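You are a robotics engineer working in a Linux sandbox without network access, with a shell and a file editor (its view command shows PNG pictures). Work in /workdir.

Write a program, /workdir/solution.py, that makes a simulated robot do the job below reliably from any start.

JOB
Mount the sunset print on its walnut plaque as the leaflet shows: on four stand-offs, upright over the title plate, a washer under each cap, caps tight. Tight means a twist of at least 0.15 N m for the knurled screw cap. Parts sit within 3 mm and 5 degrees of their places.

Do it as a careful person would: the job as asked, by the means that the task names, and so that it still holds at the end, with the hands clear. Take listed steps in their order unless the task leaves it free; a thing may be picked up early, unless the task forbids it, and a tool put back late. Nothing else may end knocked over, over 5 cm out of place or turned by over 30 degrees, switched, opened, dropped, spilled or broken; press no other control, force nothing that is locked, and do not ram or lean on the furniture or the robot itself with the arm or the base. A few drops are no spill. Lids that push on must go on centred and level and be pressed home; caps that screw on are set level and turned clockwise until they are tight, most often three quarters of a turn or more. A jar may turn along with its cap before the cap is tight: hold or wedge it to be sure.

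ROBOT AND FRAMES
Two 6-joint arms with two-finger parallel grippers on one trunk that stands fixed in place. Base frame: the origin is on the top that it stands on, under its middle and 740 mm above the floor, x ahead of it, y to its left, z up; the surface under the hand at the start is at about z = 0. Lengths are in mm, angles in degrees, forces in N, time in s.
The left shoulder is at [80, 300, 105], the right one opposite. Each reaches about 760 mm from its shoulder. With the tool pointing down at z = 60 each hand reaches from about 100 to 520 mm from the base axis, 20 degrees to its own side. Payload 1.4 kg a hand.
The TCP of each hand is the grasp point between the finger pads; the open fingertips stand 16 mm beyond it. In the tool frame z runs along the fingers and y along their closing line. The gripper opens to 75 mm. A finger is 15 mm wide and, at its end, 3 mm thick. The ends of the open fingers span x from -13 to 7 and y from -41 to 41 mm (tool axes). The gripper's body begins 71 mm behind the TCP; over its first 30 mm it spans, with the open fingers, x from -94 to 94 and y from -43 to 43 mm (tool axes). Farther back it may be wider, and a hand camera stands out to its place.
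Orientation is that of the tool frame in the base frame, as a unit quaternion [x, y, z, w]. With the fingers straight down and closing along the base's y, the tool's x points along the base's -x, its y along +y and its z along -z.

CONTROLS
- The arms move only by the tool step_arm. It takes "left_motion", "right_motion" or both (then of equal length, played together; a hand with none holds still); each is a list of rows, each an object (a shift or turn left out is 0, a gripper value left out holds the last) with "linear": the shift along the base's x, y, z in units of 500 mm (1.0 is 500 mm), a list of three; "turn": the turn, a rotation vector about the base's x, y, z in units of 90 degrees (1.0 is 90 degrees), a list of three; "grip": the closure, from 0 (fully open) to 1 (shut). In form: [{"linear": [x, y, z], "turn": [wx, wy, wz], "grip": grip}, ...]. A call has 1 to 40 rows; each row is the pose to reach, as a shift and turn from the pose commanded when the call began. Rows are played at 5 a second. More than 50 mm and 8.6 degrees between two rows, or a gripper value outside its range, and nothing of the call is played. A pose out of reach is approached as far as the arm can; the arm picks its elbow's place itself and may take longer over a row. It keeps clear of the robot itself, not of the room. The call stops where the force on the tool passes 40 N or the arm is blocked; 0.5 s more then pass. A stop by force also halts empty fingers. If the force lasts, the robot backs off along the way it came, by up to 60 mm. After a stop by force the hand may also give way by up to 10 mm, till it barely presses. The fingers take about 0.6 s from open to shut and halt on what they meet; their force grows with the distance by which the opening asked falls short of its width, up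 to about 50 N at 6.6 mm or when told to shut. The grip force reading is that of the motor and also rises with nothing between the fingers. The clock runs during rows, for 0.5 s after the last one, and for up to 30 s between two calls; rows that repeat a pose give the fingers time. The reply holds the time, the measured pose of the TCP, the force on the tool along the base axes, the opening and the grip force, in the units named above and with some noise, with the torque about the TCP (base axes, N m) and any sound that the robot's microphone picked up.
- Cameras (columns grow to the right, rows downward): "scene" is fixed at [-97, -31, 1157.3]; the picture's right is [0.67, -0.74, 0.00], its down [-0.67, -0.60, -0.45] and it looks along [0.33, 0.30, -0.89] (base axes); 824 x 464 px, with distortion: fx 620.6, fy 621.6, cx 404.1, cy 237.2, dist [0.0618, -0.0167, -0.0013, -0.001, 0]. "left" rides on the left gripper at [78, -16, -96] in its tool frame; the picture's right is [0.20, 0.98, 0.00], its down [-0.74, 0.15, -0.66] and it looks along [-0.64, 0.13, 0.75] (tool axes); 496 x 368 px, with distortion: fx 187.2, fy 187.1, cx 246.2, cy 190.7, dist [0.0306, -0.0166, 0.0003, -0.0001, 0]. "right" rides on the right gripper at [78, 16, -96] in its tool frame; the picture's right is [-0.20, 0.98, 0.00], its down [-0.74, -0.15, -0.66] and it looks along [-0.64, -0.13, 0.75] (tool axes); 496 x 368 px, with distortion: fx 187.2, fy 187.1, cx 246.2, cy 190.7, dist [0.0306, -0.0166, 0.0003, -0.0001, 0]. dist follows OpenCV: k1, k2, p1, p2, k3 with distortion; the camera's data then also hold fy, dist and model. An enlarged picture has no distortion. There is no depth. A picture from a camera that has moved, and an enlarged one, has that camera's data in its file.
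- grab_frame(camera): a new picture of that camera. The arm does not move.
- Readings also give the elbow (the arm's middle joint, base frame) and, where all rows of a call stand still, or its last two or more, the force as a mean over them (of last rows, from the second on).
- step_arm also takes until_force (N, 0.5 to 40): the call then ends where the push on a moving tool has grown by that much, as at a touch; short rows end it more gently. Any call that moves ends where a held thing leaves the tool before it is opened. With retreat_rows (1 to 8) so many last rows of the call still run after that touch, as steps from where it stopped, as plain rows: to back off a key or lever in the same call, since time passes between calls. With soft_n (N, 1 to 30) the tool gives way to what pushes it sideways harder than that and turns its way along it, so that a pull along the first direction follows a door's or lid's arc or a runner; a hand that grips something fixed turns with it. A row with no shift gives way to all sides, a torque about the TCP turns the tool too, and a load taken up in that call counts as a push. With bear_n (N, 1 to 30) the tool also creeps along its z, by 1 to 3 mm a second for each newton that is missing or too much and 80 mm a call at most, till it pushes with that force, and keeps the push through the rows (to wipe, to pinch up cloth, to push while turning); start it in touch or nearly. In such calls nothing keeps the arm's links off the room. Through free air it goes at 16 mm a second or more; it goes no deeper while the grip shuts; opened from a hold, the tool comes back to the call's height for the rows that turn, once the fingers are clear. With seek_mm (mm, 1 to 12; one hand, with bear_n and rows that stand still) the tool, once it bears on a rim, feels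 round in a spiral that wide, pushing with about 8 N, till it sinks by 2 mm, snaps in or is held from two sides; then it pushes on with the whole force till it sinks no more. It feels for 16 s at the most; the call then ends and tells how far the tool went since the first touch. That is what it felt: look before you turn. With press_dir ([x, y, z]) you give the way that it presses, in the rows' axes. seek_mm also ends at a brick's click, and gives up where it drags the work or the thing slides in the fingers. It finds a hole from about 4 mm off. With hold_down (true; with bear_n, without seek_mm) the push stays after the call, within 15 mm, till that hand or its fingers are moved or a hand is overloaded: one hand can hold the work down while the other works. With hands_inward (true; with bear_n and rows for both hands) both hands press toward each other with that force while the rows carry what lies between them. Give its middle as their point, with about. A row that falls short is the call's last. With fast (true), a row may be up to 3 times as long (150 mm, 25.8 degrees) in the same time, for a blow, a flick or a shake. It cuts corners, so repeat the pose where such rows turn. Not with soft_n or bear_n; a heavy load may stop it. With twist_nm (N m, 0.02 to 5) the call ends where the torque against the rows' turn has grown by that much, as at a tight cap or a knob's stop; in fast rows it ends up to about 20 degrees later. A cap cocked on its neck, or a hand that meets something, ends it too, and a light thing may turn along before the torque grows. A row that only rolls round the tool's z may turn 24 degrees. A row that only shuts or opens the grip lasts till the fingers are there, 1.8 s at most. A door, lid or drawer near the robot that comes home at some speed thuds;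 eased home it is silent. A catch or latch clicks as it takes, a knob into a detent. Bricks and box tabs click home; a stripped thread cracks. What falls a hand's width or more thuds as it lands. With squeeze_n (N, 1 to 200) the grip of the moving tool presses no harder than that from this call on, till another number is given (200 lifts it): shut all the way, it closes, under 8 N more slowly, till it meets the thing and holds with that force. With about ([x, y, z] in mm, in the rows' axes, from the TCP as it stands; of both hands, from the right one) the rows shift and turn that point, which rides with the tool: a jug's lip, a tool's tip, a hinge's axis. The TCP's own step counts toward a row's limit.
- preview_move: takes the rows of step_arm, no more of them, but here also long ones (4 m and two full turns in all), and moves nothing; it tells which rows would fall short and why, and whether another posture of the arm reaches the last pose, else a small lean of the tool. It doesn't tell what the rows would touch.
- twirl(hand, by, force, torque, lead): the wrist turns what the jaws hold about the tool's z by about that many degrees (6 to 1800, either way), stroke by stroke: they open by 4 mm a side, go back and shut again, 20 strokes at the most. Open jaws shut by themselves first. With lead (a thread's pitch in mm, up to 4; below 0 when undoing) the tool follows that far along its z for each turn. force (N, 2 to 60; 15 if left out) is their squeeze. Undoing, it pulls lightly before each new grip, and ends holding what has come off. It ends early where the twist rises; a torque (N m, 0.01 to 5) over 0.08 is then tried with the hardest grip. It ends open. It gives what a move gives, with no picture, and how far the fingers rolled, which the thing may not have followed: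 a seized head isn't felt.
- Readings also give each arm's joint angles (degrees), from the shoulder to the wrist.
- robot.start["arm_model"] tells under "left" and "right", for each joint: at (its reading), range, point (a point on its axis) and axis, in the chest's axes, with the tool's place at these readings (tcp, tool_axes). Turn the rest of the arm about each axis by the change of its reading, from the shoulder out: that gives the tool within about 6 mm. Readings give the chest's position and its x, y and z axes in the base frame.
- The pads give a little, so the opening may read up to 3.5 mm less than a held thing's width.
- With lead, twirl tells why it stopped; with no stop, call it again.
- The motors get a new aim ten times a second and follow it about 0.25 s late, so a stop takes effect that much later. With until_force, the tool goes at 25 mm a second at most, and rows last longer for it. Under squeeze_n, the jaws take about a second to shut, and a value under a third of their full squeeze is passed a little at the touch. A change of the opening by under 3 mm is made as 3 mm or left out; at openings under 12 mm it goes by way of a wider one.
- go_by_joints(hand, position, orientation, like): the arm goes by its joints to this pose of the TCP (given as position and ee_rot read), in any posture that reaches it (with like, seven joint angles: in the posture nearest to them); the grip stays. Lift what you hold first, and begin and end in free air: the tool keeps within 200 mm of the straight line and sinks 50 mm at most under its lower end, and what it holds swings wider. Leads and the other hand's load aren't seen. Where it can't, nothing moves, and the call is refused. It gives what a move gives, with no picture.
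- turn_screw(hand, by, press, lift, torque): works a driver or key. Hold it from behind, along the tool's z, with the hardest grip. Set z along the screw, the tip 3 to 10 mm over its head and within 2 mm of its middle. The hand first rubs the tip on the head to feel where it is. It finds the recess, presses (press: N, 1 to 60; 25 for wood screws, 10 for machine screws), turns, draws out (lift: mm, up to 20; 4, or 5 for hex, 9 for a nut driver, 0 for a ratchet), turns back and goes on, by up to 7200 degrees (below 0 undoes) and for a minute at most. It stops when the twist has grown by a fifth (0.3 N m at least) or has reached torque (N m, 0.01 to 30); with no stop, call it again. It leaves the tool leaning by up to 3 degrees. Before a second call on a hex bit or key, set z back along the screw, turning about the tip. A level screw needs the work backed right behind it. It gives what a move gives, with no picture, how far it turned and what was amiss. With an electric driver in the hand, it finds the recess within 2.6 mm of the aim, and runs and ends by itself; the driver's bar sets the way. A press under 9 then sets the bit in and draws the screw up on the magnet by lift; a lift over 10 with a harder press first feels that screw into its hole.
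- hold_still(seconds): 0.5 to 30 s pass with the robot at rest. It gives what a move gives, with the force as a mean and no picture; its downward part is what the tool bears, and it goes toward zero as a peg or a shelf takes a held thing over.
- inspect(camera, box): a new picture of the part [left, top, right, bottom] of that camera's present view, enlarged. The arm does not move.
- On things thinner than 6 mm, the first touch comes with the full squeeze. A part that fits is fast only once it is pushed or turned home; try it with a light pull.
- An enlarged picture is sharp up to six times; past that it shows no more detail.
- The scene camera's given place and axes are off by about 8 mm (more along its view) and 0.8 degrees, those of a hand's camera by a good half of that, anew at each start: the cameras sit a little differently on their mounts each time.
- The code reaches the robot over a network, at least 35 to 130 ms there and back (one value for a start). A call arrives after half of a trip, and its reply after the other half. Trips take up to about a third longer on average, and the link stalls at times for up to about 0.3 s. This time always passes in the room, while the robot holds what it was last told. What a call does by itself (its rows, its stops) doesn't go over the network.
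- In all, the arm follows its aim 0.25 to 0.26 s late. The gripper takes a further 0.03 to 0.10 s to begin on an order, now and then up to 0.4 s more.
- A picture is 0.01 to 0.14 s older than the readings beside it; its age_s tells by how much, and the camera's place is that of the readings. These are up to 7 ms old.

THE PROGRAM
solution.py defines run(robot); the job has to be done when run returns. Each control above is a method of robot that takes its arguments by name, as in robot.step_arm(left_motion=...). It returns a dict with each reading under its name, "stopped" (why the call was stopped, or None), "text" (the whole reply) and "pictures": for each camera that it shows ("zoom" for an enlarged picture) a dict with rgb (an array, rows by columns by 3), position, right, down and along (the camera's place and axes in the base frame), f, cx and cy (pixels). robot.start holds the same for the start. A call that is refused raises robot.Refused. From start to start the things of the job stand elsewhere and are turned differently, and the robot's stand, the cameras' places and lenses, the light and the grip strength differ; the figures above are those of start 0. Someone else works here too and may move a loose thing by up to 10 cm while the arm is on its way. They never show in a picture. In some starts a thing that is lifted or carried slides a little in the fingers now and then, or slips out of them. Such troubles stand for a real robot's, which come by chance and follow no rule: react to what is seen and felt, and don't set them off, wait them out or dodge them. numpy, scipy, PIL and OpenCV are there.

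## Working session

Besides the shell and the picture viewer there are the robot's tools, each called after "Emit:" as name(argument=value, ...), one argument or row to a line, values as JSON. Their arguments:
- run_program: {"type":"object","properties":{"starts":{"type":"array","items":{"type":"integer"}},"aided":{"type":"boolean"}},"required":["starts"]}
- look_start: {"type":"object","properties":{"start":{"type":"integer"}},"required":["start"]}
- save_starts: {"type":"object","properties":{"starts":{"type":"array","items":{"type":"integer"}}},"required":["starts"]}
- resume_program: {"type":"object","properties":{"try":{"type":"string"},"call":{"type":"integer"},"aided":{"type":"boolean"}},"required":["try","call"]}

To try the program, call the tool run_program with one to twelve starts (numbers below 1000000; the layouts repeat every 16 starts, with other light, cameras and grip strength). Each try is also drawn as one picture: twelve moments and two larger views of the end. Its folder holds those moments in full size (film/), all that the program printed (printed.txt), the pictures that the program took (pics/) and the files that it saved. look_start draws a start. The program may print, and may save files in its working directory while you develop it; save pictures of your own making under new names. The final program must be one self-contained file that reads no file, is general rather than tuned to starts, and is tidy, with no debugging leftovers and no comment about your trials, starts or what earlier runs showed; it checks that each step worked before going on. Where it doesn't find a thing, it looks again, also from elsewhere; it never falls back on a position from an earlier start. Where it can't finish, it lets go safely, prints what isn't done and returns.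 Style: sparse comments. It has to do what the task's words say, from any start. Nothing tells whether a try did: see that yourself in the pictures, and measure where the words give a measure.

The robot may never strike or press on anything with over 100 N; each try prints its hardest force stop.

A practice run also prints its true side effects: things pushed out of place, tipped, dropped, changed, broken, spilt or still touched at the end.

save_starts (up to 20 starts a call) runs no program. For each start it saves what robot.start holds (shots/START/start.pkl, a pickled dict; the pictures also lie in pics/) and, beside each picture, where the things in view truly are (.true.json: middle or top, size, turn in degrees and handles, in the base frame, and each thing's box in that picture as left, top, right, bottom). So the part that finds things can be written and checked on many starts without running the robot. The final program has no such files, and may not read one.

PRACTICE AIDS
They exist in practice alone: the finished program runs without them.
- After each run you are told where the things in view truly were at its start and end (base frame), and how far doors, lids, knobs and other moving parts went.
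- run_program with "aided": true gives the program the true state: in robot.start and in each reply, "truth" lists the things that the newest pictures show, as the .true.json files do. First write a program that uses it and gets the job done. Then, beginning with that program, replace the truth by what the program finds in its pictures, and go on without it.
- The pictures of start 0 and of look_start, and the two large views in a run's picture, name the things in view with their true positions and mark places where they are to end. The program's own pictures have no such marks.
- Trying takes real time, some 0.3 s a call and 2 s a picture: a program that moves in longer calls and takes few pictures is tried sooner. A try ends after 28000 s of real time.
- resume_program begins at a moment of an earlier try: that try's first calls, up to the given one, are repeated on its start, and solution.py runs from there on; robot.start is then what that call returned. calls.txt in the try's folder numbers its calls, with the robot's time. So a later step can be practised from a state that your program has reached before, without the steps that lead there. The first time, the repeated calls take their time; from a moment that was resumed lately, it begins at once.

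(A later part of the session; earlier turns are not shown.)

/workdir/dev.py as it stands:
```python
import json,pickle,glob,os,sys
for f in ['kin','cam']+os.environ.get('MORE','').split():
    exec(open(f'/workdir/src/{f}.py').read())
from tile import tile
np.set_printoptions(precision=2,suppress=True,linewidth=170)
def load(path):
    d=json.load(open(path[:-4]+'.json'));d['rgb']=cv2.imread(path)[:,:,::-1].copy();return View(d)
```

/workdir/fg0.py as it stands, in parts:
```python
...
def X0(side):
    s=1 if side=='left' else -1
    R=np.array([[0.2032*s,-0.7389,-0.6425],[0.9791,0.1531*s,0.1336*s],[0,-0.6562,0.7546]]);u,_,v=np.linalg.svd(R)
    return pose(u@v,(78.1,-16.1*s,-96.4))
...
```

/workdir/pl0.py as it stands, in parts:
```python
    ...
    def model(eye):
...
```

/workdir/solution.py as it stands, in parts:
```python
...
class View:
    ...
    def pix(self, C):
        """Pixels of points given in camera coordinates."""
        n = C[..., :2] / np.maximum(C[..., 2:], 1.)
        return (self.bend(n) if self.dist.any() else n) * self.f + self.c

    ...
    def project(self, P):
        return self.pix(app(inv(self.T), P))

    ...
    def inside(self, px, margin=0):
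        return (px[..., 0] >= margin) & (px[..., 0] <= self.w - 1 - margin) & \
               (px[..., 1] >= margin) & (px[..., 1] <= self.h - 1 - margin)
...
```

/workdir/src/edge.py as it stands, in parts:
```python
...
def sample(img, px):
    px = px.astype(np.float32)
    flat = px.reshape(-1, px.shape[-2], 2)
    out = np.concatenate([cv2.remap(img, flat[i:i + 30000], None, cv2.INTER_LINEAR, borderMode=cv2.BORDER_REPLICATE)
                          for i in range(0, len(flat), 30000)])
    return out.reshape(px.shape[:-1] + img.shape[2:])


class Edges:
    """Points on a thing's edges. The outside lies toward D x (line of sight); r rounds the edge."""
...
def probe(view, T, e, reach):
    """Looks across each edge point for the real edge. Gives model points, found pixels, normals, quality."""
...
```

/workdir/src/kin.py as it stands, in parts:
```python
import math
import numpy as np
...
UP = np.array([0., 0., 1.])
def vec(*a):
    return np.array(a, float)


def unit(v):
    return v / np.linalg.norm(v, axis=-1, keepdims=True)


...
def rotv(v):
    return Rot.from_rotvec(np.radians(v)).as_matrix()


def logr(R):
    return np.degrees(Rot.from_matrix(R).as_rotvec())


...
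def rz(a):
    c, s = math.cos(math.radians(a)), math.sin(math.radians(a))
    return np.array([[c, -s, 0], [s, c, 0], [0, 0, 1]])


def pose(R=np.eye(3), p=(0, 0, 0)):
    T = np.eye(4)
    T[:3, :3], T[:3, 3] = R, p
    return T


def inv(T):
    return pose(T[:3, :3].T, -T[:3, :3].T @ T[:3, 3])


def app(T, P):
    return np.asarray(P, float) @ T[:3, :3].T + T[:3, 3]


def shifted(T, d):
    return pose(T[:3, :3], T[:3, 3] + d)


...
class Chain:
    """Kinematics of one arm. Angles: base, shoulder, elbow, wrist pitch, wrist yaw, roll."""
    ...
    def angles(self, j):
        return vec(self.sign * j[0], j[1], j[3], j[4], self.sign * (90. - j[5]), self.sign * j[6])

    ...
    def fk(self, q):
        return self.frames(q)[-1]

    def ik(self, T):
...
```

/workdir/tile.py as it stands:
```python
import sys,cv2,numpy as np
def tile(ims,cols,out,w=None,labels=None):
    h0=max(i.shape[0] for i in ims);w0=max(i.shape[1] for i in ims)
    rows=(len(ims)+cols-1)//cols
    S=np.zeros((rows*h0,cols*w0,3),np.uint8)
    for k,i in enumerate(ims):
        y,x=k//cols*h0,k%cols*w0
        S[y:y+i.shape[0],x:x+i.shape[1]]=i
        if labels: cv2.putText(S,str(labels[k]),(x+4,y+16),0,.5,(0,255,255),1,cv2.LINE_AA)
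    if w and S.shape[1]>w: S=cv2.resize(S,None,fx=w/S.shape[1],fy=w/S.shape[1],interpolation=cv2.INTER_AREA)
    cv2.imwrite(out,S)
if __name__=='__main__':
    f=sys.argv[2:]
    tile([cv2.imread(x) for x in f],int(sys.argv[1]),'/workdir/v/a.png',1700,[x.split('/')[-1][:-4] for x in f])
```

View /workdir/v/a.png

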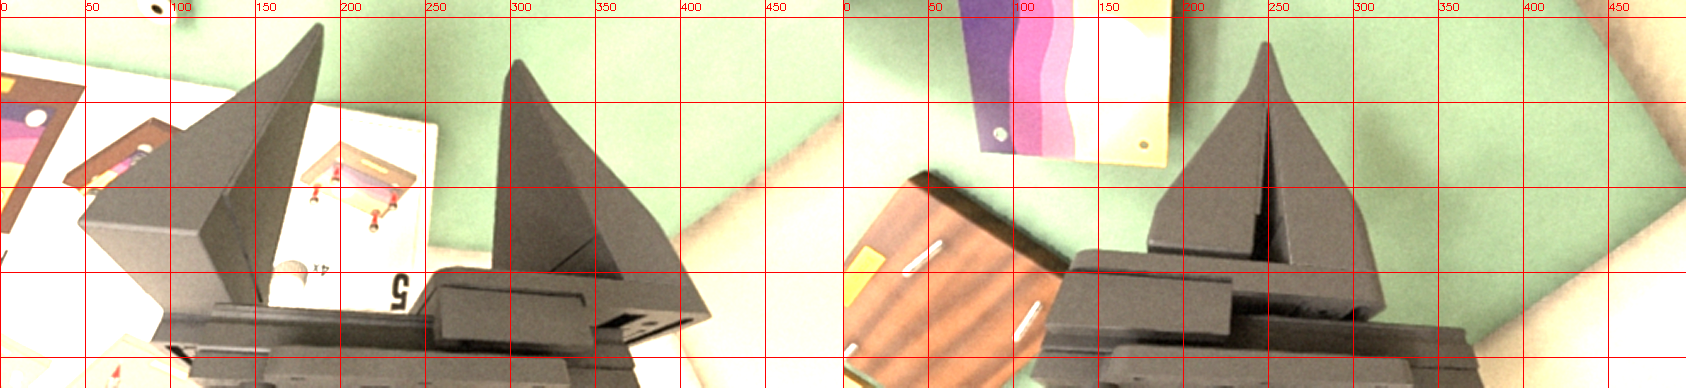

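```bash
cd /workdir; cat > fg3.py <<'E'
exec(open('fg1.py').read().split("Z=np.array")[0])
Z=np.array([-44,-21,-15,11.]);ZF=np.array([-24,-8,8.])
def curves(g,w,side):
    z=np.arange(-44,11.1,1.5);zf=np.arange(-24,8.1,1.5);out=[]
    for sg in (-1,1):
        out.append((np.c_[7+g[7]*z,sg*(w/2+np.interp(z,Z,g[:4])),z],vec(0,sg,0)))
        y=np.array([.9,1.3,1.7]);out.append((np.c_[g[8]+0*y,sg*(w/2+y),16+0*y],vec(0,0,1)))
        if w>60 or (w>30 and sg==(1 if side=='left' else -1)):
            out.append((np.c_[np.interp(zf,ZF,g[4:7]),sg*(w/2+g[9])+0*zf,zf],vec(0,-sg,0)))
            x=np.arange(-4,2.,1);out.append((np.c_[x,sg*(w/2+g[9])+0*x,g[10]+0*x],vec(0,-sg,0)))
    return out
g=np.array([17.5,8,6.5,2.6,-33,-24,-13,0,3,0,15.5]);g0=g.copy()
M=np.zeros((len(D),6))
D=[(s,side,vs,shifted(X,vec(-3,0,0))) for s,side,vs,X in D]
for reach in (12,8,4,3,3):
    obs=[]
    for i,(s,side,vs,X) in enumerate(D):
        for v,w in zip(vs,(75,36.9,0)):
            v.T=X@pose(rotv(M[i,3:]),M[i,:3])
            for k,(P,o) in enumerate(curves(g,w,side)):
                Dd=unit(np.gradient(P,axis=0));N=np.cross(Dd,v.T[:3,3]-P);Dd=Dd*np.sign(N@o)[:,None]
                hit=probe(v,np.eye(4),Edges(P,Dd,dark_edge),reach)
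                if hit: obs.append((i,v,w,k,np.linalg.norm(P[None]-hit[0][:,None],axis=2).argmin(1),*hit[1:]))
    def res(p):
        g=p[:11];M=p[11:].reshape(-1,6);o=[(g-g0)/5,(M[:,:3]/5).ravel(),(M[:,3:]/.5).ravel()]
        for i,v,w,k,idx,px,n,q in obs:
            P=curves(g,w,D[i][1])[k][0][idx]
            o.append(((v.pix(app(inv(D[i][3]@pose(rotv(M[i,3:]),M[i,:3])),P))-px)*n).sum(1)*np.sqrt(q))
        return np.concatenate(o)
    r=least_squares(res,np.r_[g,M.ravel()],loss='soft_l1',f_scale=max(.5,reach/6),max_nfev=8);g=r.x[:11];M=r.x[11:].reshape(-1,6)
    print(reach,np.median(np.abs(r.fun)))
print(g);print(M)
ms=np.array([(X@pose(rotv(M[i,3:]),M[i,:3]))[:3,3]-X0(side)[:3,3] for i,(s,side,vs,X) in enumerate(D)]);print(ms,ms.mean(0))
ims=[]
for i in (0,3):
    s,side,vs,X=D[i]
    for v,w in zip(vs,(75,36.9,0)):
        im=cv2.convertScaleAbs(v.rgb[:,:,::-1],alpha=1.7)
        for P,_ in curves(g,w,side):
            for p in v.project(P): cv2.circle(im,tuple(np.round(p).astype(int).tolist()),1,(0,0,255),-1)
        ims.append(im[90:])
tile(ims,3,'v/a.png',1500)
E
time python3 fg3.py
```

```text
12 0.6152967738870576
8 0.47052106107694214
4 0.43411435915687674
3 0.43446011212156477
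3 0.4411653972999784
[ 17.29   8.57   6.31   2.65 -35.65 -25.98 -14.65  -0.06   4.56   0.46  16.39]
[[ 2.62 -0.72 -3.21  0.06 -0.98 -0.26]
 [ 1.74 -0.16 -3.15  0.3  -0.57 -0.44]
 [ 2.19 -0.77 -3.54  0.08 -0.84 -0.5 ]
 [-3.06  0.   -3.87  0.37  1.19  0.33]
 [-1.78 -0.49 -3.5   0.13  0.65  0.06]
 [ 2.03 -0.67 -3.2   0.02 -0.75 -0.45]
 [ 0.44 -1.68 -3.34 -0.34 -0.11  0.02]]
[[-2.2  -0.99 -2.26]
 [ 4.18  2.43 -0.58]
 [-6.71  2.65  7.52]
 [ 1.59 -2.05  5.41]
 [-0.15 -2.88  4.61]
 [-2.55  2.85  0.63]
 [-4.64  5.54 -0.07]] [-1.5   1.08  2.18]
real	0m25.142s
user	0m25.453s
sys	0m0.140s
```

View /workdir/v/a.png

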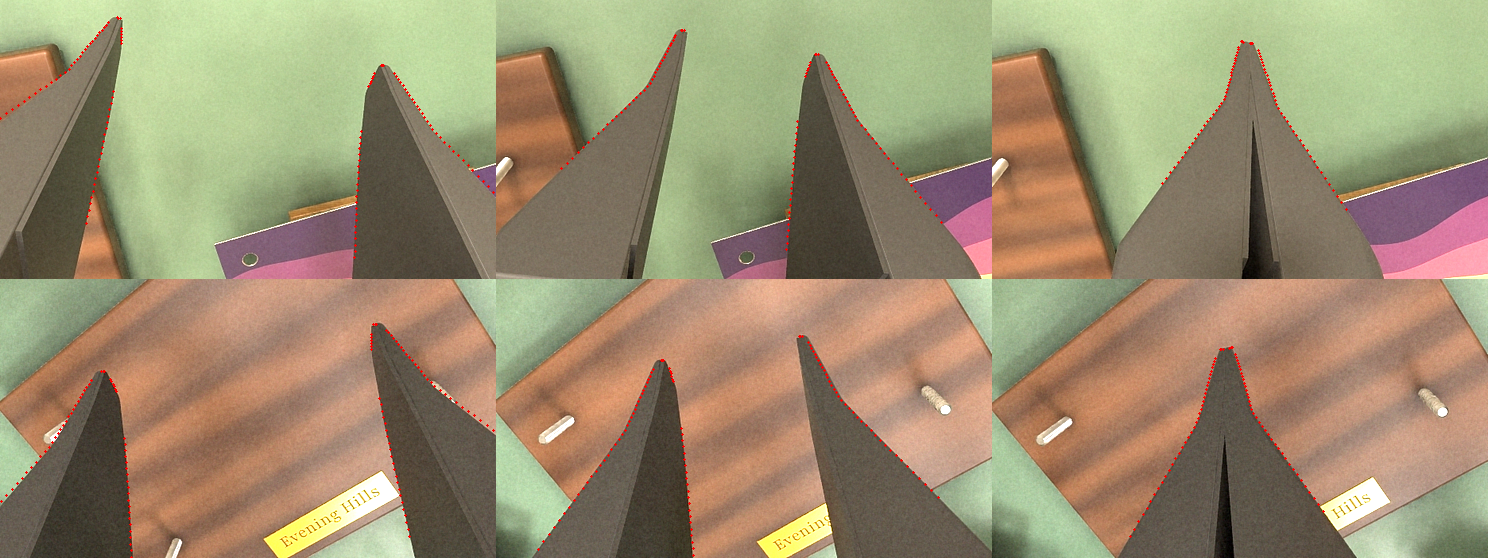

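```bash
cd /workdir
cat > col0.py <<'E'
exec(open('dev.py').read())
from collections import defaultdict
S=defaultdict(list)
for s in (0,1,2,3,5,6,7):
    L=pickle.load(open(f'runs/010_start{s}/log.pkl','rb'));th={}
    for e in L:
        for t in e['out'].get('truth') or []: th[t['name']]=t
    for f in glob.glob(f'runs/010_start{s}/pics/*_left.png')+glob.glob(f'runs/010_start{s}/pics/*_right.png'):
        v=load(f);img=cv2.GaussianBlur(v.img,(0,0),1)
        for name,key,hx,y0,y1,z in (('walnut plaque','plaque',70,-35,50,20),('hardware board','board',55,-15,25,8),('sunset metal print','hills',60,-45,-20,41),('sunset metal print','sky',60,30,42,41),('register board','reg',60,-30,30,15),('window frame','frame',90,-50,50,2)):
            if name not in th: continue
            t=th[name];T=pose(rz(t['yaw']),(*t['centre'][:2],z));P=app(T,np.c_[np.random.uniform(-hx,hx,60),np.random.uniform(y0,y1,60),np.zeros(60)])
            px=v.project(P);ok=v.inside(px,3)&((px[:,1]<140)|(abs(px[:,0]-248)>170))&(app(inv(v.T),P)[:,2]>50)&(np.linalg.norm(P-v.T[:3,3],axis=1)<380)
            if ok.any(): S[key].append(sample(img,px[ok][None])[0])
        c=img[::6,::6].reshape(-1,3);g=c[(c[:,1]>c[:,0]*1.03)&(c[:,1]>c[:,2]*1.05)];S['green'].append(np.median(g,0)[None]);S['greenall'].append(g[::20])
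        S['grip'].append(img[330:360:6,220:280:6].reshape(-1,3))
for k,c in S.items():
    c=np.concatenate(c)+4;u=np.log(c[:,0]/c[:,1]);w=np.log(c[:,2]/c[:,1]);l=c[:,1]
    print(k,len(c),'u',np.percentile(u,[3,20,50,80,97]),'w',np.percentile(w,[3,20,50,80,97]),'G',np.percentile(l,[3,20,50,80,97]).round())
E
python3 col0.py
```

```text
Traceback (most recent call last):
  File "/workdir/col0.py", line 14, in <module>
    if ok.any(): S[key].append(sample(img,px[ok][None])[0])
                               ^^^^^^
NameError: name 'sample' is not defined
```

```bash
cd /workdir; MORE=edge python3 col0.py
```

```text
plaque 609 u [0.21 0.25 0.3  0.34 0.39] w [-0.38 -0.3  -0.24 -0.19 -0.15] G [ 67.  79.  91. 103. 118.]
board 583 u [0.09 0.24 0.27 0.31 0.38] w [-0.57 -0.51 -0.47 -0.44 -0.16] G [113. 135. 150. 165. 208.]
green 84 u [-0.15 -0.14 -0.12 -0.11 -0.04] w [-0.29 -0.27 -0.25 -0.24 -0.2 ] G [107. 119. 126. 138. 147.]
greenall 9908 u [-0.15 -0.13 -0.12 -0.09 -0.04] w [-0.3  -0.27 -0.25 -0.22 -0.17] G [ 89. 112. 128. 144. 162.]
grip 4200 u [0.04 0.07 0.09 0.12 0.22] w [-0.28 -0.18 -0.13 -0.1  -0.06] G [17. 32. 47. 60. 74.]
frame 570 u [-0.15 -0.13 -0.09  0.44  0.51] w [-0.5  -0.43 -0.27 -0.25 -0.22] G [ 71.  80. 113. 133. 146.]
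hills 389 u [0.1  0.3  0.48 0.58 0.63] w [0.   0.15 0.3  0.35 0.38] G [ 53.  60.  77. 108. 218.]
sky 358 u [-0.14  0.    0.25  0.32  0.37] w [-0.73 -0.62 -0.56 -0.2  -0.09] G [126. 159. 185. 241. 259.]
reg 526 u [0.1  0.1  0.11 0.12 0.14] w [-0.18 -0.17 -0.15 -0.15 -0.11] G [ 83.  88.  97. 103. 110.]
```

```bash
cd /workdir; python3 - <<'E'
import pickle,glob,json
seen={}
for s in range(8):
    L=pickle.load(open(f'runs/010_start{s}/log.pkl','rb'));th={}
    for e in L:
        for t in e['out'].get('truth') or []: th[(t['name'],tuple(t['centre']))]=t
    for (n,c),t in th.items():
        if n in('leaflet',): print(s,t['centre'],t['size'],t['yaw'],t['tilt'])
        seen[n]=(t['size'],t['foot_top_z'])
for k,v in seen.items():print(k,v)
for s in range(16):
    st=pickle.load(open(f'shots/{s}/start.pkl','rb'));print(s,[round(x) for x in st['pictures']['scene']['position']],end='; ')
print(st.keys())
E
```

```text
2 [616.0, 125.0, 133.0] [420.0, 193.0, 265.0] -91.0 0
3 [587.0, -330.0, 133.0] [420.0, 193.0, 265.0] -90.0 0
3 [553.0, 573.0, 133.0] [420.0, 193.0, 265.0] -96.0 0
4 [621.0, -24.0, 133.0] [420.0, 193.0, 265.0] -87.0 0
6 [587.0, -330.0, 133.0] [420.0, 193.0, 265.0] -90.0 0
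walnut plaque ([244.0, 183.0, 51.0], [0.0, 51.0])
sunset metal print ([203.0, 127.0, 1.0], [40.0, 41.0])
stand-off barrel ([21.0, 21.0, 19.0], [0.0, 19.0])
nylon washer ([21.0, 21.0, 3.0], [17.0, 20.0])
knurled screw cap ([22.0, 22.0, 12.0], [0.0, 12.0])
hardware board ([210.0, 170.0, 20.0], [0.0, 21.0])
window frame ([245.0, 124.0, 28.0], [0.0, 28.0])
register board ([236.0, 144.0, 30.0], [0.0, 30.0])
transfer card ([216.0, 138.0, 28.0], [0.0, 28.0])
print rest ([120.0, 80.0, 40.0], [0.0, 40.0])
small photo panel ([51.0, 76.0, 1.0], [17.0, 18.0])
panel rest ([250.0, 70.0, 17.0], [0.0, 17.0])
leaflet ([420.0, 193.0, 265.0], [0.0, 265.0])
cover plate ([216.0, 139.0, 29.0], [0.0, 29.0])
0 [-97, -31, 1157]; 1 [-223, -613, 437]; 2 [-57, 44, 1064]; 3 [-148, 204, 1188]; 4 [-786, -1155, 828]; 5 [7, 131, 1206]; 6 [-194, -664, 471]; 7 [79, 271, 1132]; 8 [-152, -444, 788]; 9 [-90, 248, 1130]; 10 [-334, -373, 758]; 11 [-208, -575, 543]; 12 [-96, 59, 638]; 13 [-85, 75, 998]; 14 [-219, -593, 582]; 15 [-16, 268, 1010]; dict_keys(['stopped', 'text', 'clock', 'left_position', 'left_ee_rot', 'left_wrist_force', 'left_ft_torque', 'left_width', 'left_grip_force', 'left_joint angles', 'left_elbow', 'right_position', 'right_ee_rot', 'right_wrist_force', 'right_ft_torque', 'right_width', 'right_grip_force', 'right_joint angles', 'right_elbow', 'chest position', 'chest axes', 'pictures', 'arm_model'])
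```

```bash
cd /workdir; python3 - <<'E'
exec(open('dev.py').read())
np.set_printoptions(precision=5)
L=pickle.load(open('runs/010_start0/log.pkl','rb'))
for e in L[2:13]:
    o=e['out']
    if o['pics']:
        p=list(o['pics'].values())[0];print(p['position'],p['right'],p['along'])
    else: print('   ',o['left_position'],o['left_ee_rot'],o['left_joint angles'])
E
grep -n "def qfine" -A14 exp/e3.py
```

```text
    [215.5, 624.7, 133.2] [0.189, 0.961, 0.048, -0.196] [-48.1, 26.0, 0.0, 77.8, 83.4, 112.3, -68.8]
[177.2 623.1 253.5] [0.2193 0.9715 0.0901] [ 0.3193  0.0158 -0.9476]
    [215.2, 627.6, 136.1] [0.203, 0.957, 0.047, -0.201] [-48.2, 26.2, 0.0, 77.1, 83.9, 112.8, -70.7]
    [215.2, 627.6, 136.1] [0.203, 0.957, 0.047, -0.201] [-48.2, 26.2, 0.0, 77.1, 83.9, 112.8, -70.7]
[178.3 624.8 255.9] [0.2295 0.9692 0.0895] [ 0.3165  0.0127 -0.9486]
    [215.1, 628.0, 136.5] [0.204, 0.957, 0.048, -0.202] [-48.2, 26.2, 0.0, 77.1, 83.9, 112.9, -70.8]
    [215.1, 628.0, 136.5] [0.204, 0.957, 0.048, -0.202] [-48.2, 26.2, 0.0, 77.1, 83.9, 112.9, -70.8]
[178.6 624.9 256.2] [0.2309 0.9687 0.0914] [ 0.3146  0.0146 -0.9491]
[178.7 624.9 256.2] [0.2309 0.9687 0.0914] [ 0.3146  0.0146 -0.9491]
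    [335.8, 489.5, 140.0] [0.456, 0.865, 0.09, -0.189] [-16.7, 20.7, 0.0, 84.3, 83.8, 112.6, -70.6]
[306.1 506.7 260. ] [0.7027 0.7086 0.0648] [ 0.2525 -0.1632 -0.9537]
1:def qfine(A):
2-    q=A.q;T=A.c.fk(q);J=np.stack([(A.c.fk(q+d*1e-3)[:3,3]-T[:3,3])*1e3 for d in np.eye(6)],1)
3-    return q+np.linalg.solve(J.T@J/.12**2+np.eye(6)/.04**2,J.T@(A.T[:3,3]-T[:3,3])/.12**2)
4-def main(r):
5-    L=XArm(r,'left');rng=np.random.default_rng(1)
6-    L.joint(pose(down(-37),(319,104,110)))
7-    home=L.c.ik(L.cmd);F=vec(.45,1.2,.95,.8,.5,.8);b=vec(0,-.15,-.1,0,0,0);out=[]
8-    for k in range(240):
9-        q0=qfine(L);u0=L.c.ik(L.cmd)
10-        s=np.where(rng.random(6)<.5+np.clip((home-q0)/6,-.5,.5),1,-1)
11-        d=s*np.exp(rng.uniform(np.log(.03),np.log(2),6))
12-        u=q0+d+b+F*s;mode=k%4
13-        mid=q0+b+F*s+s*np.maximum(abs(d),.5)
14-        if mode==0: us=[u,u]
15-        if mode==1: us=[mid,u,u]
```

```bash
cd /workdir; cat > src/cam.py <<'E'


TABLE = vec(112., 126., 98.)


def soft(x, lo, hi):
    return np.clip((x - lo) / (hi - lo), 0., 1.)


def sample(img, px):
    flat = px.astype(np.float32).reshape(-1, px.shape[-2], 2)
    out = np.concatenate([cv2.remap(img, flat[i:i + 30000], None, cv2.INTER_LINEAR, borderMode=cv2.BORDER_REPLICATE)
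                          for i in range(0, len(flat), 30000)])
    return out.reshape(px.shape[:-1] + img.shape[2:])


class View:
    """A picture with its camera. T takes camera coordinates to the base frame."""

    def __init__(self, pic, gain=np.ones(3)):
        self.rgb = pic['rgb']
        self.h, self.w = self.rgb.shape[:2]
        c = self.rgb[::4, ::4].reshape(-1, 3) + 1.
        green = c[(c[:, 1] > 1.03 * c[:, 0]) & (c[:, 1] > 1.12 * c[:, 2]) & (c[:, 1] > 70)]
        self.gain = TABLE / np.median(green, 0) if len(green) > .12 * len(c) else gain
        self.img = (self.rgb * self.gain).astype(np.float32)
        self.open = np.ones((self.h, self.w), np.float32)
        u, _, v = np.linalg.svd(np.c_[pic['right'], pic['down'], pic['along']])
        self.T = pose(u @ v, pic['position'])
        self.f = vec(pic['f'], pic.get('fy', pic['f']))
        self.c = vec(pic['cx'], pic['cy'])
        self.dist = np.asarray(pic.get('dist', np.zeros(5)), float)

    def bend(self, n):
        k1, k2, p1, p2, k3 = self.dist
        x, y = n[..., 0], n[..., 1]
        r2 = np.minimum(x * x + y * y, 3.2)
        k = 1 + r2 * (k1 + r2 * (k2 + r2 * k3))
        return np.stack([x * k + 2 * p1 * x * y + p2 * (r2 + 2 * x * x),
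                         y * k + p1 * (r2 + 2 * y * y) + 2 * p2 * x * y], -1)

    def pix(self, C):
        """Pixels of points given in camera coordinates."""
        n = C[..., :2] / np.maximum(C[..., 2:], 1.)
        px = (self.bend(n) if self.dist.any() else n) * self.f + self.c
        return np.where(C[..., 2:] > 1., np.clip(px, -9000, 9000), -9000.)

    def ray(self, px):
        d = (np.asarray(px, float) - self.c) / self.f
        n = d.copy()
        for _ in range(6 if self.dist.any() else 0):
            n += d - self.bend(n)
        return np.concatenate([n, np.ones_like(n[..., :1])], -1)

    def project(self, P):
        return self.pix(app(inv(self.T), P))

    def on_plane(self, px, z):
        d = self.ray(px) @ self.T[:3, :3].T
        return self.T[:3, 3] + d * ((z - self.T[2, 3]) / d[..., 2:])

    def clear(self, px, margin=2):
        """Whether these pixels lie in the picture and are not covered."""
        inside = ((px >= margin) & (px <= vec(self.w, self.h) - 1 - margin)).all(-1)
        at = np.where(inside[..., None], px + .5, 0).astype(int)
        return inside & (self.open[at[..., 1], at[..., 0]] > 0)

    def cover(self, C, margin=1.5):
        """Leaves out what lies behind the hull of these points (camera coordinates)."""
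        hull = cv2.convexHull(np.round(self.pix(C[C[:, 2] > 8])).astype(np.int32))
        cv2.fillConvexPoly(self.open, hull, 0.)
        cv2.polylines(self.open, [hull], True, 0., max(1, int(2 * margin * self.f[0] / 120)))
E
cat > src/edge.py <<'E'


class Edges:
    """Points on a thing's edges. The outside lies toward D x (line of sight); r rounds the edge."""

    def __init__(self, P, D, test, r=0., sigma=.3):
        self.P, self.test, self.r, self.sigma = np.asarray(P, float), test, r, sigma
        self.D = np.broadcast_to(D, self.P.shape)

    def only(self, keep):
        return Edges(self.P[keep], self.D[keep], self.test, self.r, self.sigma)

    def seen_from(self, eye):
        N = unit(np.cross(self.D, eye - self.P))
        return self.P + self.r * N, N


def line(a, b, test, step=4., trim=0., **k):
    a, b = vec(*a), vec(*b)
    d = np.linalg.norm(b - a)
    s = np.linspace(trim, d - trim, max(2, int(d / step)))
    return Edges(a + s[:, None] * (b - a) / d, (b - a) / d, test, **k)


def circle(n):
    a = np.arange(n) * 2 * np.pi / n
    return np.c_[np.cos(a), np.sin(a), 0 * a]


def ring(c, radius, test, n=32, **k):
    return Edges(vec(*c) + radius * circle(n), np.cross(UP, circle(n)), test, **k)


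def corners(half_x, half_y, z, y=0.):
    return vec((-half_x, y - half_y, z), (half_x, y - half_y, z), (half_x, y + half_y, z), (-half_x, y + half_y, z))


def sides(c):
    return zip(c, np.roll(c, -1, 0))


def merged(edges):
    groups = {}
    for e in edges:
        groups.setdefault((e.test, e.r, e.sigma), []).append(e)
    return [Edges(np.concatenate([e.P for e in g]), np.concatenate([e.D for e in g]), *key)
            for key, g in groups.items()]


def probe(view, T, e, reach):
    """Looks across each edge point for the real edge. Gives model points, found pixels, normals, quality."""
    M = inv(view.T) @ T
    P, N = e.seen_from(inv(M)[:3, 3])
    px = view.pix(app(M, P))
    ok = view.clear(px, 4)
    if not ok.any():
        return None
    P, N, px = P[ok], N[ok], px[ok]
    t = unit(view.pix(app(M, P + .1 * e.D[ok])) - px + 1e-9)
    n = np.c_[t[:, 1], -t[:, 0]]
    n *= np.sign(((view.pix(app(M, P + .1 * N)) - px) * n).sum(1))[:, None]
    g, k = 4, int(2 * reach) + 1
    s = np.arange(-k - g - 1, k + g + 2) * .5
    at = px[:, None] + s[None, :, None] * n[:, None]
    prof = sum(sample(view.img, at + j * t[:, None]) for j in (-1, 0, 1)) / 3
    a, b = prof[:, :-2 * g], prof[:, 2 * g:]
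    way = unit(b - a + 1e-3)
    steep = ((prof[:, g + 1:-g + 1] - prof[:, g - 1:-g - 1]) * way).sum(-1)
    good = e.test(a, b) * view.clear(at[:, g:-g])
    score = good * np.sqrt(np.maximum(steep, 0) + 1) * (1 - .3 * (s[g:-g] / s[-g]) ** 2)
    best, rows = score[:, 1:-1].argmax(1) + 1, np.arange(len(P))
    near = (best + g)[:, None] + np.arange(-g, g + 1)
    level = (prof[rows[:, None], near] * way[rows, best][:, None]).sum(-1)
    rise = np.maximum(np.diff(level, axis=1), 0) ** 2 + 1e-6
    off = (rise * (s[near][:, 1:] - .25)).sum(1) / rise.sum(1)
    return P, px + off[:, None] * n, n, good[rows, best] * soft(steep[rows, best], 1., 5.)


def gap(A, B):
    """Shift (mm) and turn (degrees) that take pose B to pose A."""
    return np.r_[A[:3, 3] - B[:3, 3], logr(A[:3, :3] @ B[:3, :3].T)]


def moved(T, d):
    return pose(rotv(d[3:]) @ T[:3, :3], T[:3, 3] + d[:3])


def doubt(mm, deg):
    return np.diag(np.r_[np.broadcast_to(mm, 3), np.broadcast_to(deg, 3)] ** 2.)


class Fit:
    """T and cov count the prior in; info and pull are what the picture alone tells about gap(pose, T)."""

    def __init__(self, T, cov, info=np.zeros((6, 6)), pull=np.zeros(6), tally=None):
        self.T, self.cov, self.info, self.pull, self.tally = T, cov, info, pull, tally or {}

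    def hits(self, *tests):
        return sum(n for t, (n, _) in self.tally.items() if not tests or t in tests)

    def share(self, *tests):
        return self.hits(*tests) / max(1, sum(n for t, (_, n) in self.tally.items() if not tests or t in tests))

    def spread(self, p):
        """Standard deviation (mm) of where a point of the model lies."""
        J = np.c_[np.eye(3), np.cross(np.eye(3), self.T[:3, :3] @ p).T * np.pi / 180]
        return math.sqrt(np.trace(J @ self.cov @ J.T))


def track(views, model, T0, cov, reaches=(12, 6, 3, 2), start=None):
    """Fits a thing's pose to its edges. cov tells how well T0 is known (base axes)."""
    T, prior = T0 if start is None else start, np.linalg.inv(cov)
    for reach in reaches:
        found = [(v, e, *hit) for v in views for e in merged(model(app(inv(T), v.T[:3, 3]), v))
                 if len(e.P) and (hit := probe(v, T, e, reach))]
        if not found:
            return Fit(T0, cov)
        for scale in np.geomspace(max(reach / 2, 1.), max(reach / 6, .5), 5):
            H, g, tally = np.zeros((6, 6)), np.zeros(6), {}
            for v, e, P, px, n, good in found:
                lever = P @ T[:3, :3].T
                C = app(inv(v.T), lever + T[:3, 3])
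                at = v.pix(C)
                res = ((px - at) * n).sum(1)
                J = np.stack([((v.pix(C + .01 * d) - at) * n).sum(1) * 100 for d in v.T[:3, :3]], 1)
                J = np.c_[J, np.cross(lever, J) * np.pi / 180]
                w = good / (1 + (res / (scale * e.sigma / .3)) ** 2) ** 2 / (2 * e.sigma) ** 2
                H += J.T @ (J * w[:, None])
                g += J.T @ (res * w)
                hit = (good > .3) & (np.abs(res) < 4 * e.sigma)
                tally[e.test] = np.add(tally.get(e.test, 0), (hit.sum(), len(hit)))
            d = np.linalg.solve(H + prior, g + prior @ gap(T0, T))
            T = moved(T, d)
    return Fit(T, np.linalg.inv(H + prior), H, g - H @ d, tally)
E
cat > src/things.py <<'E'


def warmth(c):
    return (c[..., 0] - c[..., 1]) / (c[..., 0] + c[..., 1] + 8.)


def light(c):
    return np.log(c.mean(-1) + 10.)


def tint(c):
    """Redness, blueness and brightness of a colour, each against the table's."""
    r, g, b = np.moveaxis(np.log((c + 4.) / (TABLE + 4.).astype(np.float32)), -1, 0)
    return r - g, b - g, g


def is_table(c):
    red, blue, lit = tint(c)
    return soft(red, .12, .06) * soft(red, -.25, -.15) * soft(blue, .2, .12) * soft(blue, -.22, -.12) * soft(lit, .55, .4)


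def is_walnut(c):
    red, blue, lit = tint(c)
    return soft(red, .24, .3) * soft(red, .62, .54) * soft(blue, -.19, -.11) * soft(blue, .25, .16) * soft(lit, .25, .05)


def is_pine(c):
    red, blue, lit = tint(c)
    return soft(red, .2, .3) * soft(red, .62, .54) * soft(blue, -.06, -.14) * soft(lit, -.35, -.15)


def is_hills(c):
    red, blue, _ = tint(c)
    return soft(red, .25, .35) * soft(blue, .17, .28)


def is_sky(c):
    red, blue, lit = tint(c)
    return np.maximum(soft(red, .15, .25) * soft(blue, -.06, -.16) * soft(lit, -.1, .1), .7 * soft(lit, .45, .6))


def is_steel(c):
    red, blue, lit = tint(c)
    return soft(red, .05, .11) * soft(red, .4, .32) * soft(blue, -.13, -.06) * soft(blue, .45, .35) * soft(lit, -.55, -.3)


def is_black(c):
    red, blue, lit = tint(c)
    return soft(lit, -.2, -.45) * soft(red, .42, .34) * soft(blue, -.1, 0.) * soft(red, .06, .12)


def differ(a, b):
    return soft(np.linalg.norm(np.log((a + 10.) / (b + 10.)), axis=-1), .06, .25)


def walnut_edge(a, b):
    return soft(warmth(a) - warmth(b), .05, .15) * soft(warmth(b), .03, -.02) * soft(warmth(a), .03, .1)


def foot_edge(a, b):
    return soft(warmth(a) - warmth(b), .04, .12) * soft(warmth(b), .06, .01) * soft(warmth(a), .03, .1)


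def title_edge(a, b):
    yellow = tint(b)[1] - tint(a)[1]
    return (soft(light(a) - light(b), .15, .45) * soft(warmth(b), .03, .1)
            * soft(np.maximum(yellow / 2, (light(a) - light(b)) / 4 - .05), .05, .2))


def stud_edge(a, b):
    return soft(warmth(b) - warmth(a), .02, .1) * soft(warmth(b), .05, .1) * soft(light(a) - light(b), -.3, .2)


def pine_edge(a, b):
    return soft(warmth(a) - warmth(b), .04, .12) * soft(warmth(b), .05, 0.) * soft(light(a) - light(b), -.2, .1)


def print_edge(a, b):
    inner = np.maximum(is_hills(a), is_sky(a))
    return inner * differ(a, b) * soft(inner - np.maximum(is_hills(b), is_sky(b)), .1, .5)


def finger_edge(a, b):
    return soft(light(b) - light(a), .1, .35) * soft(a.max(-1), 105, 80) * soft(np.abs(tint(a)[0] - .2), .2, .12)


PLAQUE, BOARD, PRINT = vec(121.92, 91.44, 20.), vec(105., 85., 8.), vec(101.6, 63.5, 41.)
STUDS = corners(86.36, 48.26, 50.3, 8.7)
HOLES = corners(86.36, 48.26, 0.)
REST = vec(60., 40., 40.)


def slab(eye, size, top_test, r=0.):
    out = []
    for (a, b), (c, d) in zip(sides(corners(*(size - r))), sides(corners(*size[:2], 0.))):
        facing = unit(np.cross(b - a, UP)) @ unit(eye - (a + b) / 2)
        if facing < 0:
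            out.append(line(a, b, top_test, 4, 3, r=r))
        elif facing > .15:
            out.append(line(c, d, foot_edge, 8, 6, sigma=.8))
    return out


def stud_edges(eye, low):
    out = []
    for top in STUDS:
        foot = vec(*top[:2], low)
        out += [line(foot, top, stud_edge, 3, 2.5, r=2.9), line(top, foot, stud_edge, 3, 2.5, r=2.9)]
        tip = ring(top, 2.1, stud_edge, 16)
        out.append(tip.only(circle(16) @ unit((top - eye) * [1, 1, 0]) > .7))
    return out


def plaque_model(eye, view):
    title = [line(a, b, title_edge, 3, 2) for a, b in sides(corners(40., 9., 20.3, -74.7))]
    return slab(eye, PLAQUE, walnut_edge, 3.) + title + stud_edges(eye, 20.)


def board_model(eye, view):
    return slab(eye, BOARD, pine_edge)


def print_model(eye, view):
    return [line(a, b, print_edge, 4, 3) for a, b in sides(corners(*PRINT[:2], 0.))]


def finger_model(eye, view):
    """The outline of both fingers in the tool frame."""
    out, half = [], view.width / 2
    for s in (-1, 1):
        outer = [(7 - .06 * z, s * (half + t), z) for z, t in ((11, 2.65), (-15, 6.3), (-21, 8.6), (-40, 15.8))]
        runs = [(a, b, vec(0, s, 0), 1.5) for a, b in zip(outer, outer[1:])]
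        runs.append(((4.6, s * (half + .9), 16), (4.6, s * (half + 1.7), 16), UP, .25))
        if half > 30:
            far = [(x, s * (half + .45), z) for x, z in ((-14.6, 8), (-26, -8), (-35.6, -24))]
            runs += [(a, b, vec(0, -s, 0), 1.5) for a, b in zip(far, far[1:])]
            runs.append(((-4, s * (half + .45), 16.4), (1, s * (half + .45), 16.4), vec(0, -s, 0), 1.))
        for a, b, outward, step in runs:
            if np.cross(np.subtract(b, a), eye - a) @ outward < 0:
                a, b = b, a
            out.append(line(a, b, finger_edge, step, sigma=.4))
    return out


def hand_hulls(width):
    """Convex pieces of the gripper in the tool frame."""
    out = [np.r_[corners(42., 48., -60.), corners(42., 48., -100.)] - (38., 0, 0)]
    for s in (-1, 1):
        cuts = [[(x, s * (width / 2 + y), z) for x in span for y in (0, t)]
                for z, span, t in ((16.5, (-7, 6), 2.7), (-15, (-31, 8), 6.5), (-66, (-66, 13), 27))]
        out += [vec(*cuts[0], *cuts[1]), vec(*cuts[1], *cuts[2])]
    return out
E
cat > src/belief.py <<'E'


class Belief:
    """Kalman filter over the arms' errors and the places of the large things."""

    def __init__(self):
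        self.x, self.P = np.zeros(0), np.zeros((0, 0))

    def add(self, mean, sigma):
        n = len(self.x)
        self.x = np.r_[self.x, np.zeros(len(mean))]
        self.P = np.pad(self.P, (0, len(mean)))
        at = np.arange(n, len(self.x))
        self.reset(at, mean, sigma)
        return at

    def reset(self, at, mean, sigma):
        self.x[at] = mean
        self.P[at, :] = self.P[:, at] = 0
        self.P[at, at] = np.square(sigma)

    def loosen(self, at, sigma):
        self.P[at, at] += np.square(sigma)

    def slope(self, f, at, x):
        y = f(x)
        J = np.zeros((len(y), len(x)))
        for i in at:
            J[:, i] = (f(x + .01 * (np.arange(len(x)) == i)) - y) / .01
        return y, J

    def spread(self, f, at):
        J = self.slope(f, at, self.x)[1]
        return J @ self.P @ J.T

    def learn(self, f, at, noise, gate=np.inf):
        """Takes in that f(state) is zero within noise, unless that is too unlikely."""
        x = self.x
        for _ in range(3):
            y, J = self.slope(f, at, x)
            y += J @ (self.x - x)
            S = np.linalg.inv(J @ self.P @ J.T + noise)
            K = self.P @ J.T @ S
            x, last = self.x - K @ y, x
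            if np.abs(x - last).max() < .5:
                break
        surprise = y @ S @ y
        if surprise < gate:
            A = np.eye(len(x)) - K @ J
            self.x, self.P = x, A @ self.P @ A.T + K @ noise @ K.T
        return surprise
E
cat > src/arm.py <<'E'


class Arm:
    """One arm. Joint angles are as read; poses are true ones, as far as the belief knows the arm's errors."""
    FRICTION, SAG = vec(.5, 1.25, .95, .75, .6, .8), vec(0., .2, .05, .15, 0., 0.)

    def __init__(self, robot, side, belief):
        self.robot, self.side, self.belief = robot, side, belief
        self.chain = Chain(side, robot.start['arm_model'][side], robot.start['chest position'][2])
        self.lag = np.array([self.SAG - self.FRICTION, self.SAG + self.FRICTION])
        self.aim = None
        self.note(robot.start)
        self.gain, self.load = np.ones(3), None
        self.mount = inv(self.chain.fk(self.q)) @ View(robot.start['pictures'][side]).T
        self.at = belief.add(np.r_[np.zeros(15), [.1] * 6],
                             np.r_[[25.] * 3, 1.5, 1, 1, 4, 3, 3, [5.] * 3, [.5] * 3, [.06] * 6])
        home = self.chain.fk(self.q)[:3, 3]
        belief.learn(lambda x: self.tool(x=x)[:3, 3] - home, self.at, np.eye(3) * 6. ** 2)

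    def note(self, reply):
        """Takes the readings; the position is finer than the rounded joint angles."""
        q = self.chain.angles(reply[self.side + '_joint angles'])
        p = self.chain.fk(q)[:3, 3]
        J = np.stack([(self.chain.fk(q + d * 1e-3)[:3, 3] - p) * 1e3 for d in np.eye(6)], 1)
        self.q = q + np.linalg.solve(J.T @ J + 9 * np.eye(6), J.T @ (reply[self.side + '_position'] - p))
        self.width, self.force = reply[self.side + '_width'], vec(*reply[self.side + '_wrist_force'])
        if self.aim is None:
            self.aim = self.q
        self.slack = np.clip((self.aim - self.q - self.SAG) / self.FRICTION * 1.3, -1, 1)

    def tool(self, q=None, slack=0., x=None):
        e = (self.belief.x if x is None else x)[self.at]
        if q is None:
            q, slack = self.q, self.slack
        return shifted(self.chain.fk(q + e[3:9] - e[15:] * slack), e[:3])

    def lens(self, x=None):
        """The camera's pose in the tool frame."""
        return moved(self.mount, (self.belief.x if x is None else x)[self.at][9:15])

    def solve(self, T):
        e = self.belief.x[self.at]
        q = self.chain.ik(shifted(T, -e[:3]))
        return None if q is None else q - e[3:9]

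    def make_view(self, pic):
        view = View(pic, self.gain)
        view.arm, view.q, view.slack, view.width = self, self.q, self.slack, self.width
        self.gain = view.gain
        self.place(view)
        for hull in hand_hulls(self.width) + ([] if self.load is None else [self.load]):
            view.cover(app(inv(self.lens()), hull))
        return view

    def camera(self, view, x=None):
        return self.tool(view.q, view.slack, x) @ self.lens(x)

    def place(self, view):
        view.T = self.camera(view)

    def find_fingers(self, views):
        """Learns from the fingers' outline where the camera sits on the hand."""
        bare = [copy.copy(v) for v in views]
        for v in bare:
            v.T, v.open = self.mount, np.ones_like(v.open)
        along = self.mount[:3, 2]
        fit = max((track(bare, finger_model, np.eye(4), doubt(6., .3), (14, 8, 4, 2, 2), pose(p=d * along))
                   for d in (-7, 0, 7)), key=Fit.hits)
        tip = vec(3., 0., 12.)
        seen = app(inv(self.mount) @ fit.T, tip)
        if fit.share() > .55 and fit.spread(tip) < 1.5:
            self.belief.learn(lambda x: app(self.lens(x), seen) - tip, self.at, np.eye(3) * .7 ** 2)
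        return fit
E
sed -i 's/^import math$/import copy\nimport math/' src/kin.py
cat > dev.py <<'E'
import json,pickle,glob,os,sys,time
for f in 'kin cam edge things belief arm'.split()+os.environ.get('MORE','').split():
    exec(compile(open(f'/workdir/src/{f}.py').read(),f'/workdir/src/{f}.py','exec'))
from tile import tile
np.set_printoptions(precision=2,suppress=True,linewidth=170)
def loadpic(path):
    d=json.load(open(path[:-4]+'.json'));d['rgb']=cv2.imread(path)[:,:,::-1].copy();return d
def load(path): return View(loadpic(path))
def draw(v,T,model,z=2,im=None,col=(255,255,0)):
    if im is None: im=cv2.resize((v.rgb[:,:,::-1]*(.6+.4*v.open[...,None])).astype(np.uint8),None,fx=z,fy=z,interpolation=cv2.INTER_CUBIC)
    eye=app(inv(T),v.T[:3,3])
    for e in model(eye,v):
        if not len(e.P):continue
        P,_=e.seen_from(eye);px=v.pix(app(inv(v.T)@T,P))
        for p in px[v.clear(px)]: cv2.circle(im,tuple(np.round(((p+.5)*z-.5)*16).astype(int).tolist()),14,col,-1,cv2.LINE_AA,4)
    return im
class Fake: pass
def survey_data(d):
    """arms and views of a logged survey run"""
    L=pickle.load(open(d+'/log.pkl','rb'));r=Fake();r.start=dict(L[0]['out']);r.start['pictures']={c:loadpic(f'{d}/pics/000_{c}.png') for c in ('left','right')}
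    B=Belief();arms={s:Arm(r,s,B) for s in ('left','right')};views={s:[arms[s].make_view(r.start['pictures'][s])] for s in arms}
    files={s:sorted(glob.glob(f'{d}/pics/*_{s}.png'))[1:] for s in arms};cmd={s:a.chain.fk(a.q) for s,a in arms.items()};truth={}
    for e in L:
        for t in e['out'].get('truth') or []: truth[(t['name'],tuple(t['centre']))]=t
        if e['name']=='step_arm':
            for s,a in arms.items():
                if s+'_motion' in e['args']:
                    w=e['args'][s+'_motion'][-1];cmd[s]=moved(cmd[s],np.r_[vec(*w['linear'])*500,vec(*w['turn'])*90]);a.aim=a.chain.ik(cmd[s]);a.note(e['out'])
        if e['name']=='grab_frame':
            s=e['args']['camera'];p=loadpic(files[s].pop(0));a=arms[s];a.q=a.chain.ik(View(p).T@inv(a.mount));views[s].append(a.make_view(p))
    return r,B,arms,views,list(truth.values())
E
cat > t.py <<'E'
exec(open('dev.py').read())
ims=[]
for s in (0,1,2,3,5,6,7):
    r,B,arms,views,truth=survey_data(f'runs/010_start{s}')
    for side,a in arms.items():
        t0=time.time();fit=a.find_fingers(views[side][:3]);print(s,side,f'{fit.share():.2f} {fit.spread(vec(3,0,12)):.2f}',B.x[a.at][9:15],gap(fit.T,np.eye(4))[3:],f'{time.time()-t0:.1f}s')
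        if s in(2,3):
            for v in views[side][:2]:
                v=a.make_view(dict(rgb=v.rgb,right=[1,0,0],down=[0,1,0],along=[0,0,1],position=[0,0,0],f=v.f[0],cx=v.c[0],cy=v.c[1],dist=v.dist)) if 0 else v
                v.open[:]=1
                for h in hand_hulls(v.width): v.cover(app(inv(a.lens()),h))
                ims.append((v.rgb[:,:,::-1]*1.4*(1-.5*(1-v.open[...,None])*[1,1,-1])).clip(0,255).astype(np.uint8)[130:])
tile(ims,4,'v/a.png',1600)
E
python3 t.py
```

```text
0 left 0.82 0.35 [-2.4  -2.34 -2.49  0.04 -0.08  0.04] [-0.55  0.16 -0.24] 0.2s
0 right 0.98 0.31 [ 1.56  4.89 -1.66 -0.09  0.01 -0.06] [1.09 0.14 0.44] 0.1s
1 left 0.90 0.31 [ 3.85  1.79 -0.55 -0.04  0.07 -0.03] [-0.46 -0.01  0.16] 0.1s
1 right 1.00 0.31 [ 3.34 -2.21 -6.19  0.06 -0.02  0.04] [0.43 0.11 0.15] 0.1s
2 left 1.00 0.25 [-6.97  1.29  7.63 -0.   -0.03  0.  ] [-0.64  0.06  0.  ] 0.1s
2 right 0.96 0.27 [-4.22  0.13  8.24 -0.03  0.03 -0.01] [0.81 0.08 0.43] 0.1s
3 left 0.79 0.32 [ 2.62  2.49 -2.74 -0.05  0.01 -0.04] [-0.41  0.15 -0.1 ] 0.1s
3 right 0.98 0.24 [-8.58 -3.55 10.23  0.04 -0.03  0.02] [0.41 0.28 0.28] 0.1s
5 left 0.79 0.34 [ 5.62  2.31 -3.19 -0.05  0.06 -0.05] [-0.49 -0.03 -0.24] 0.2s
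5 right 1.00 0.27 [-0.84 -1.12  4.33  0.01  0.04  0.01] [0.43 0.01 0.31] 0.2s
6 left 0.72 0.33 [-2.61  1.52  0.98 -0.03 -0.04 -0.01] [-0.39  0.4   0.26] 0.2s
6 right 0.98 0.29 [-3.68  4.28  2.84 -0.09 -0.03 -0.07] [1.03 0.27 0.57] 0.2s
7 left 0.95 0.28 [-5.57  5.63 -0.28 -0.11 -0.11 -0.06] [ 0.12  0.2  -0.01] 0.2s
7 right 0.98 0.26 [-6.1   0.22  7.36 -0.02 -0.02 -0.02] [0.53 0.02 0.3 ] 0.1s
```

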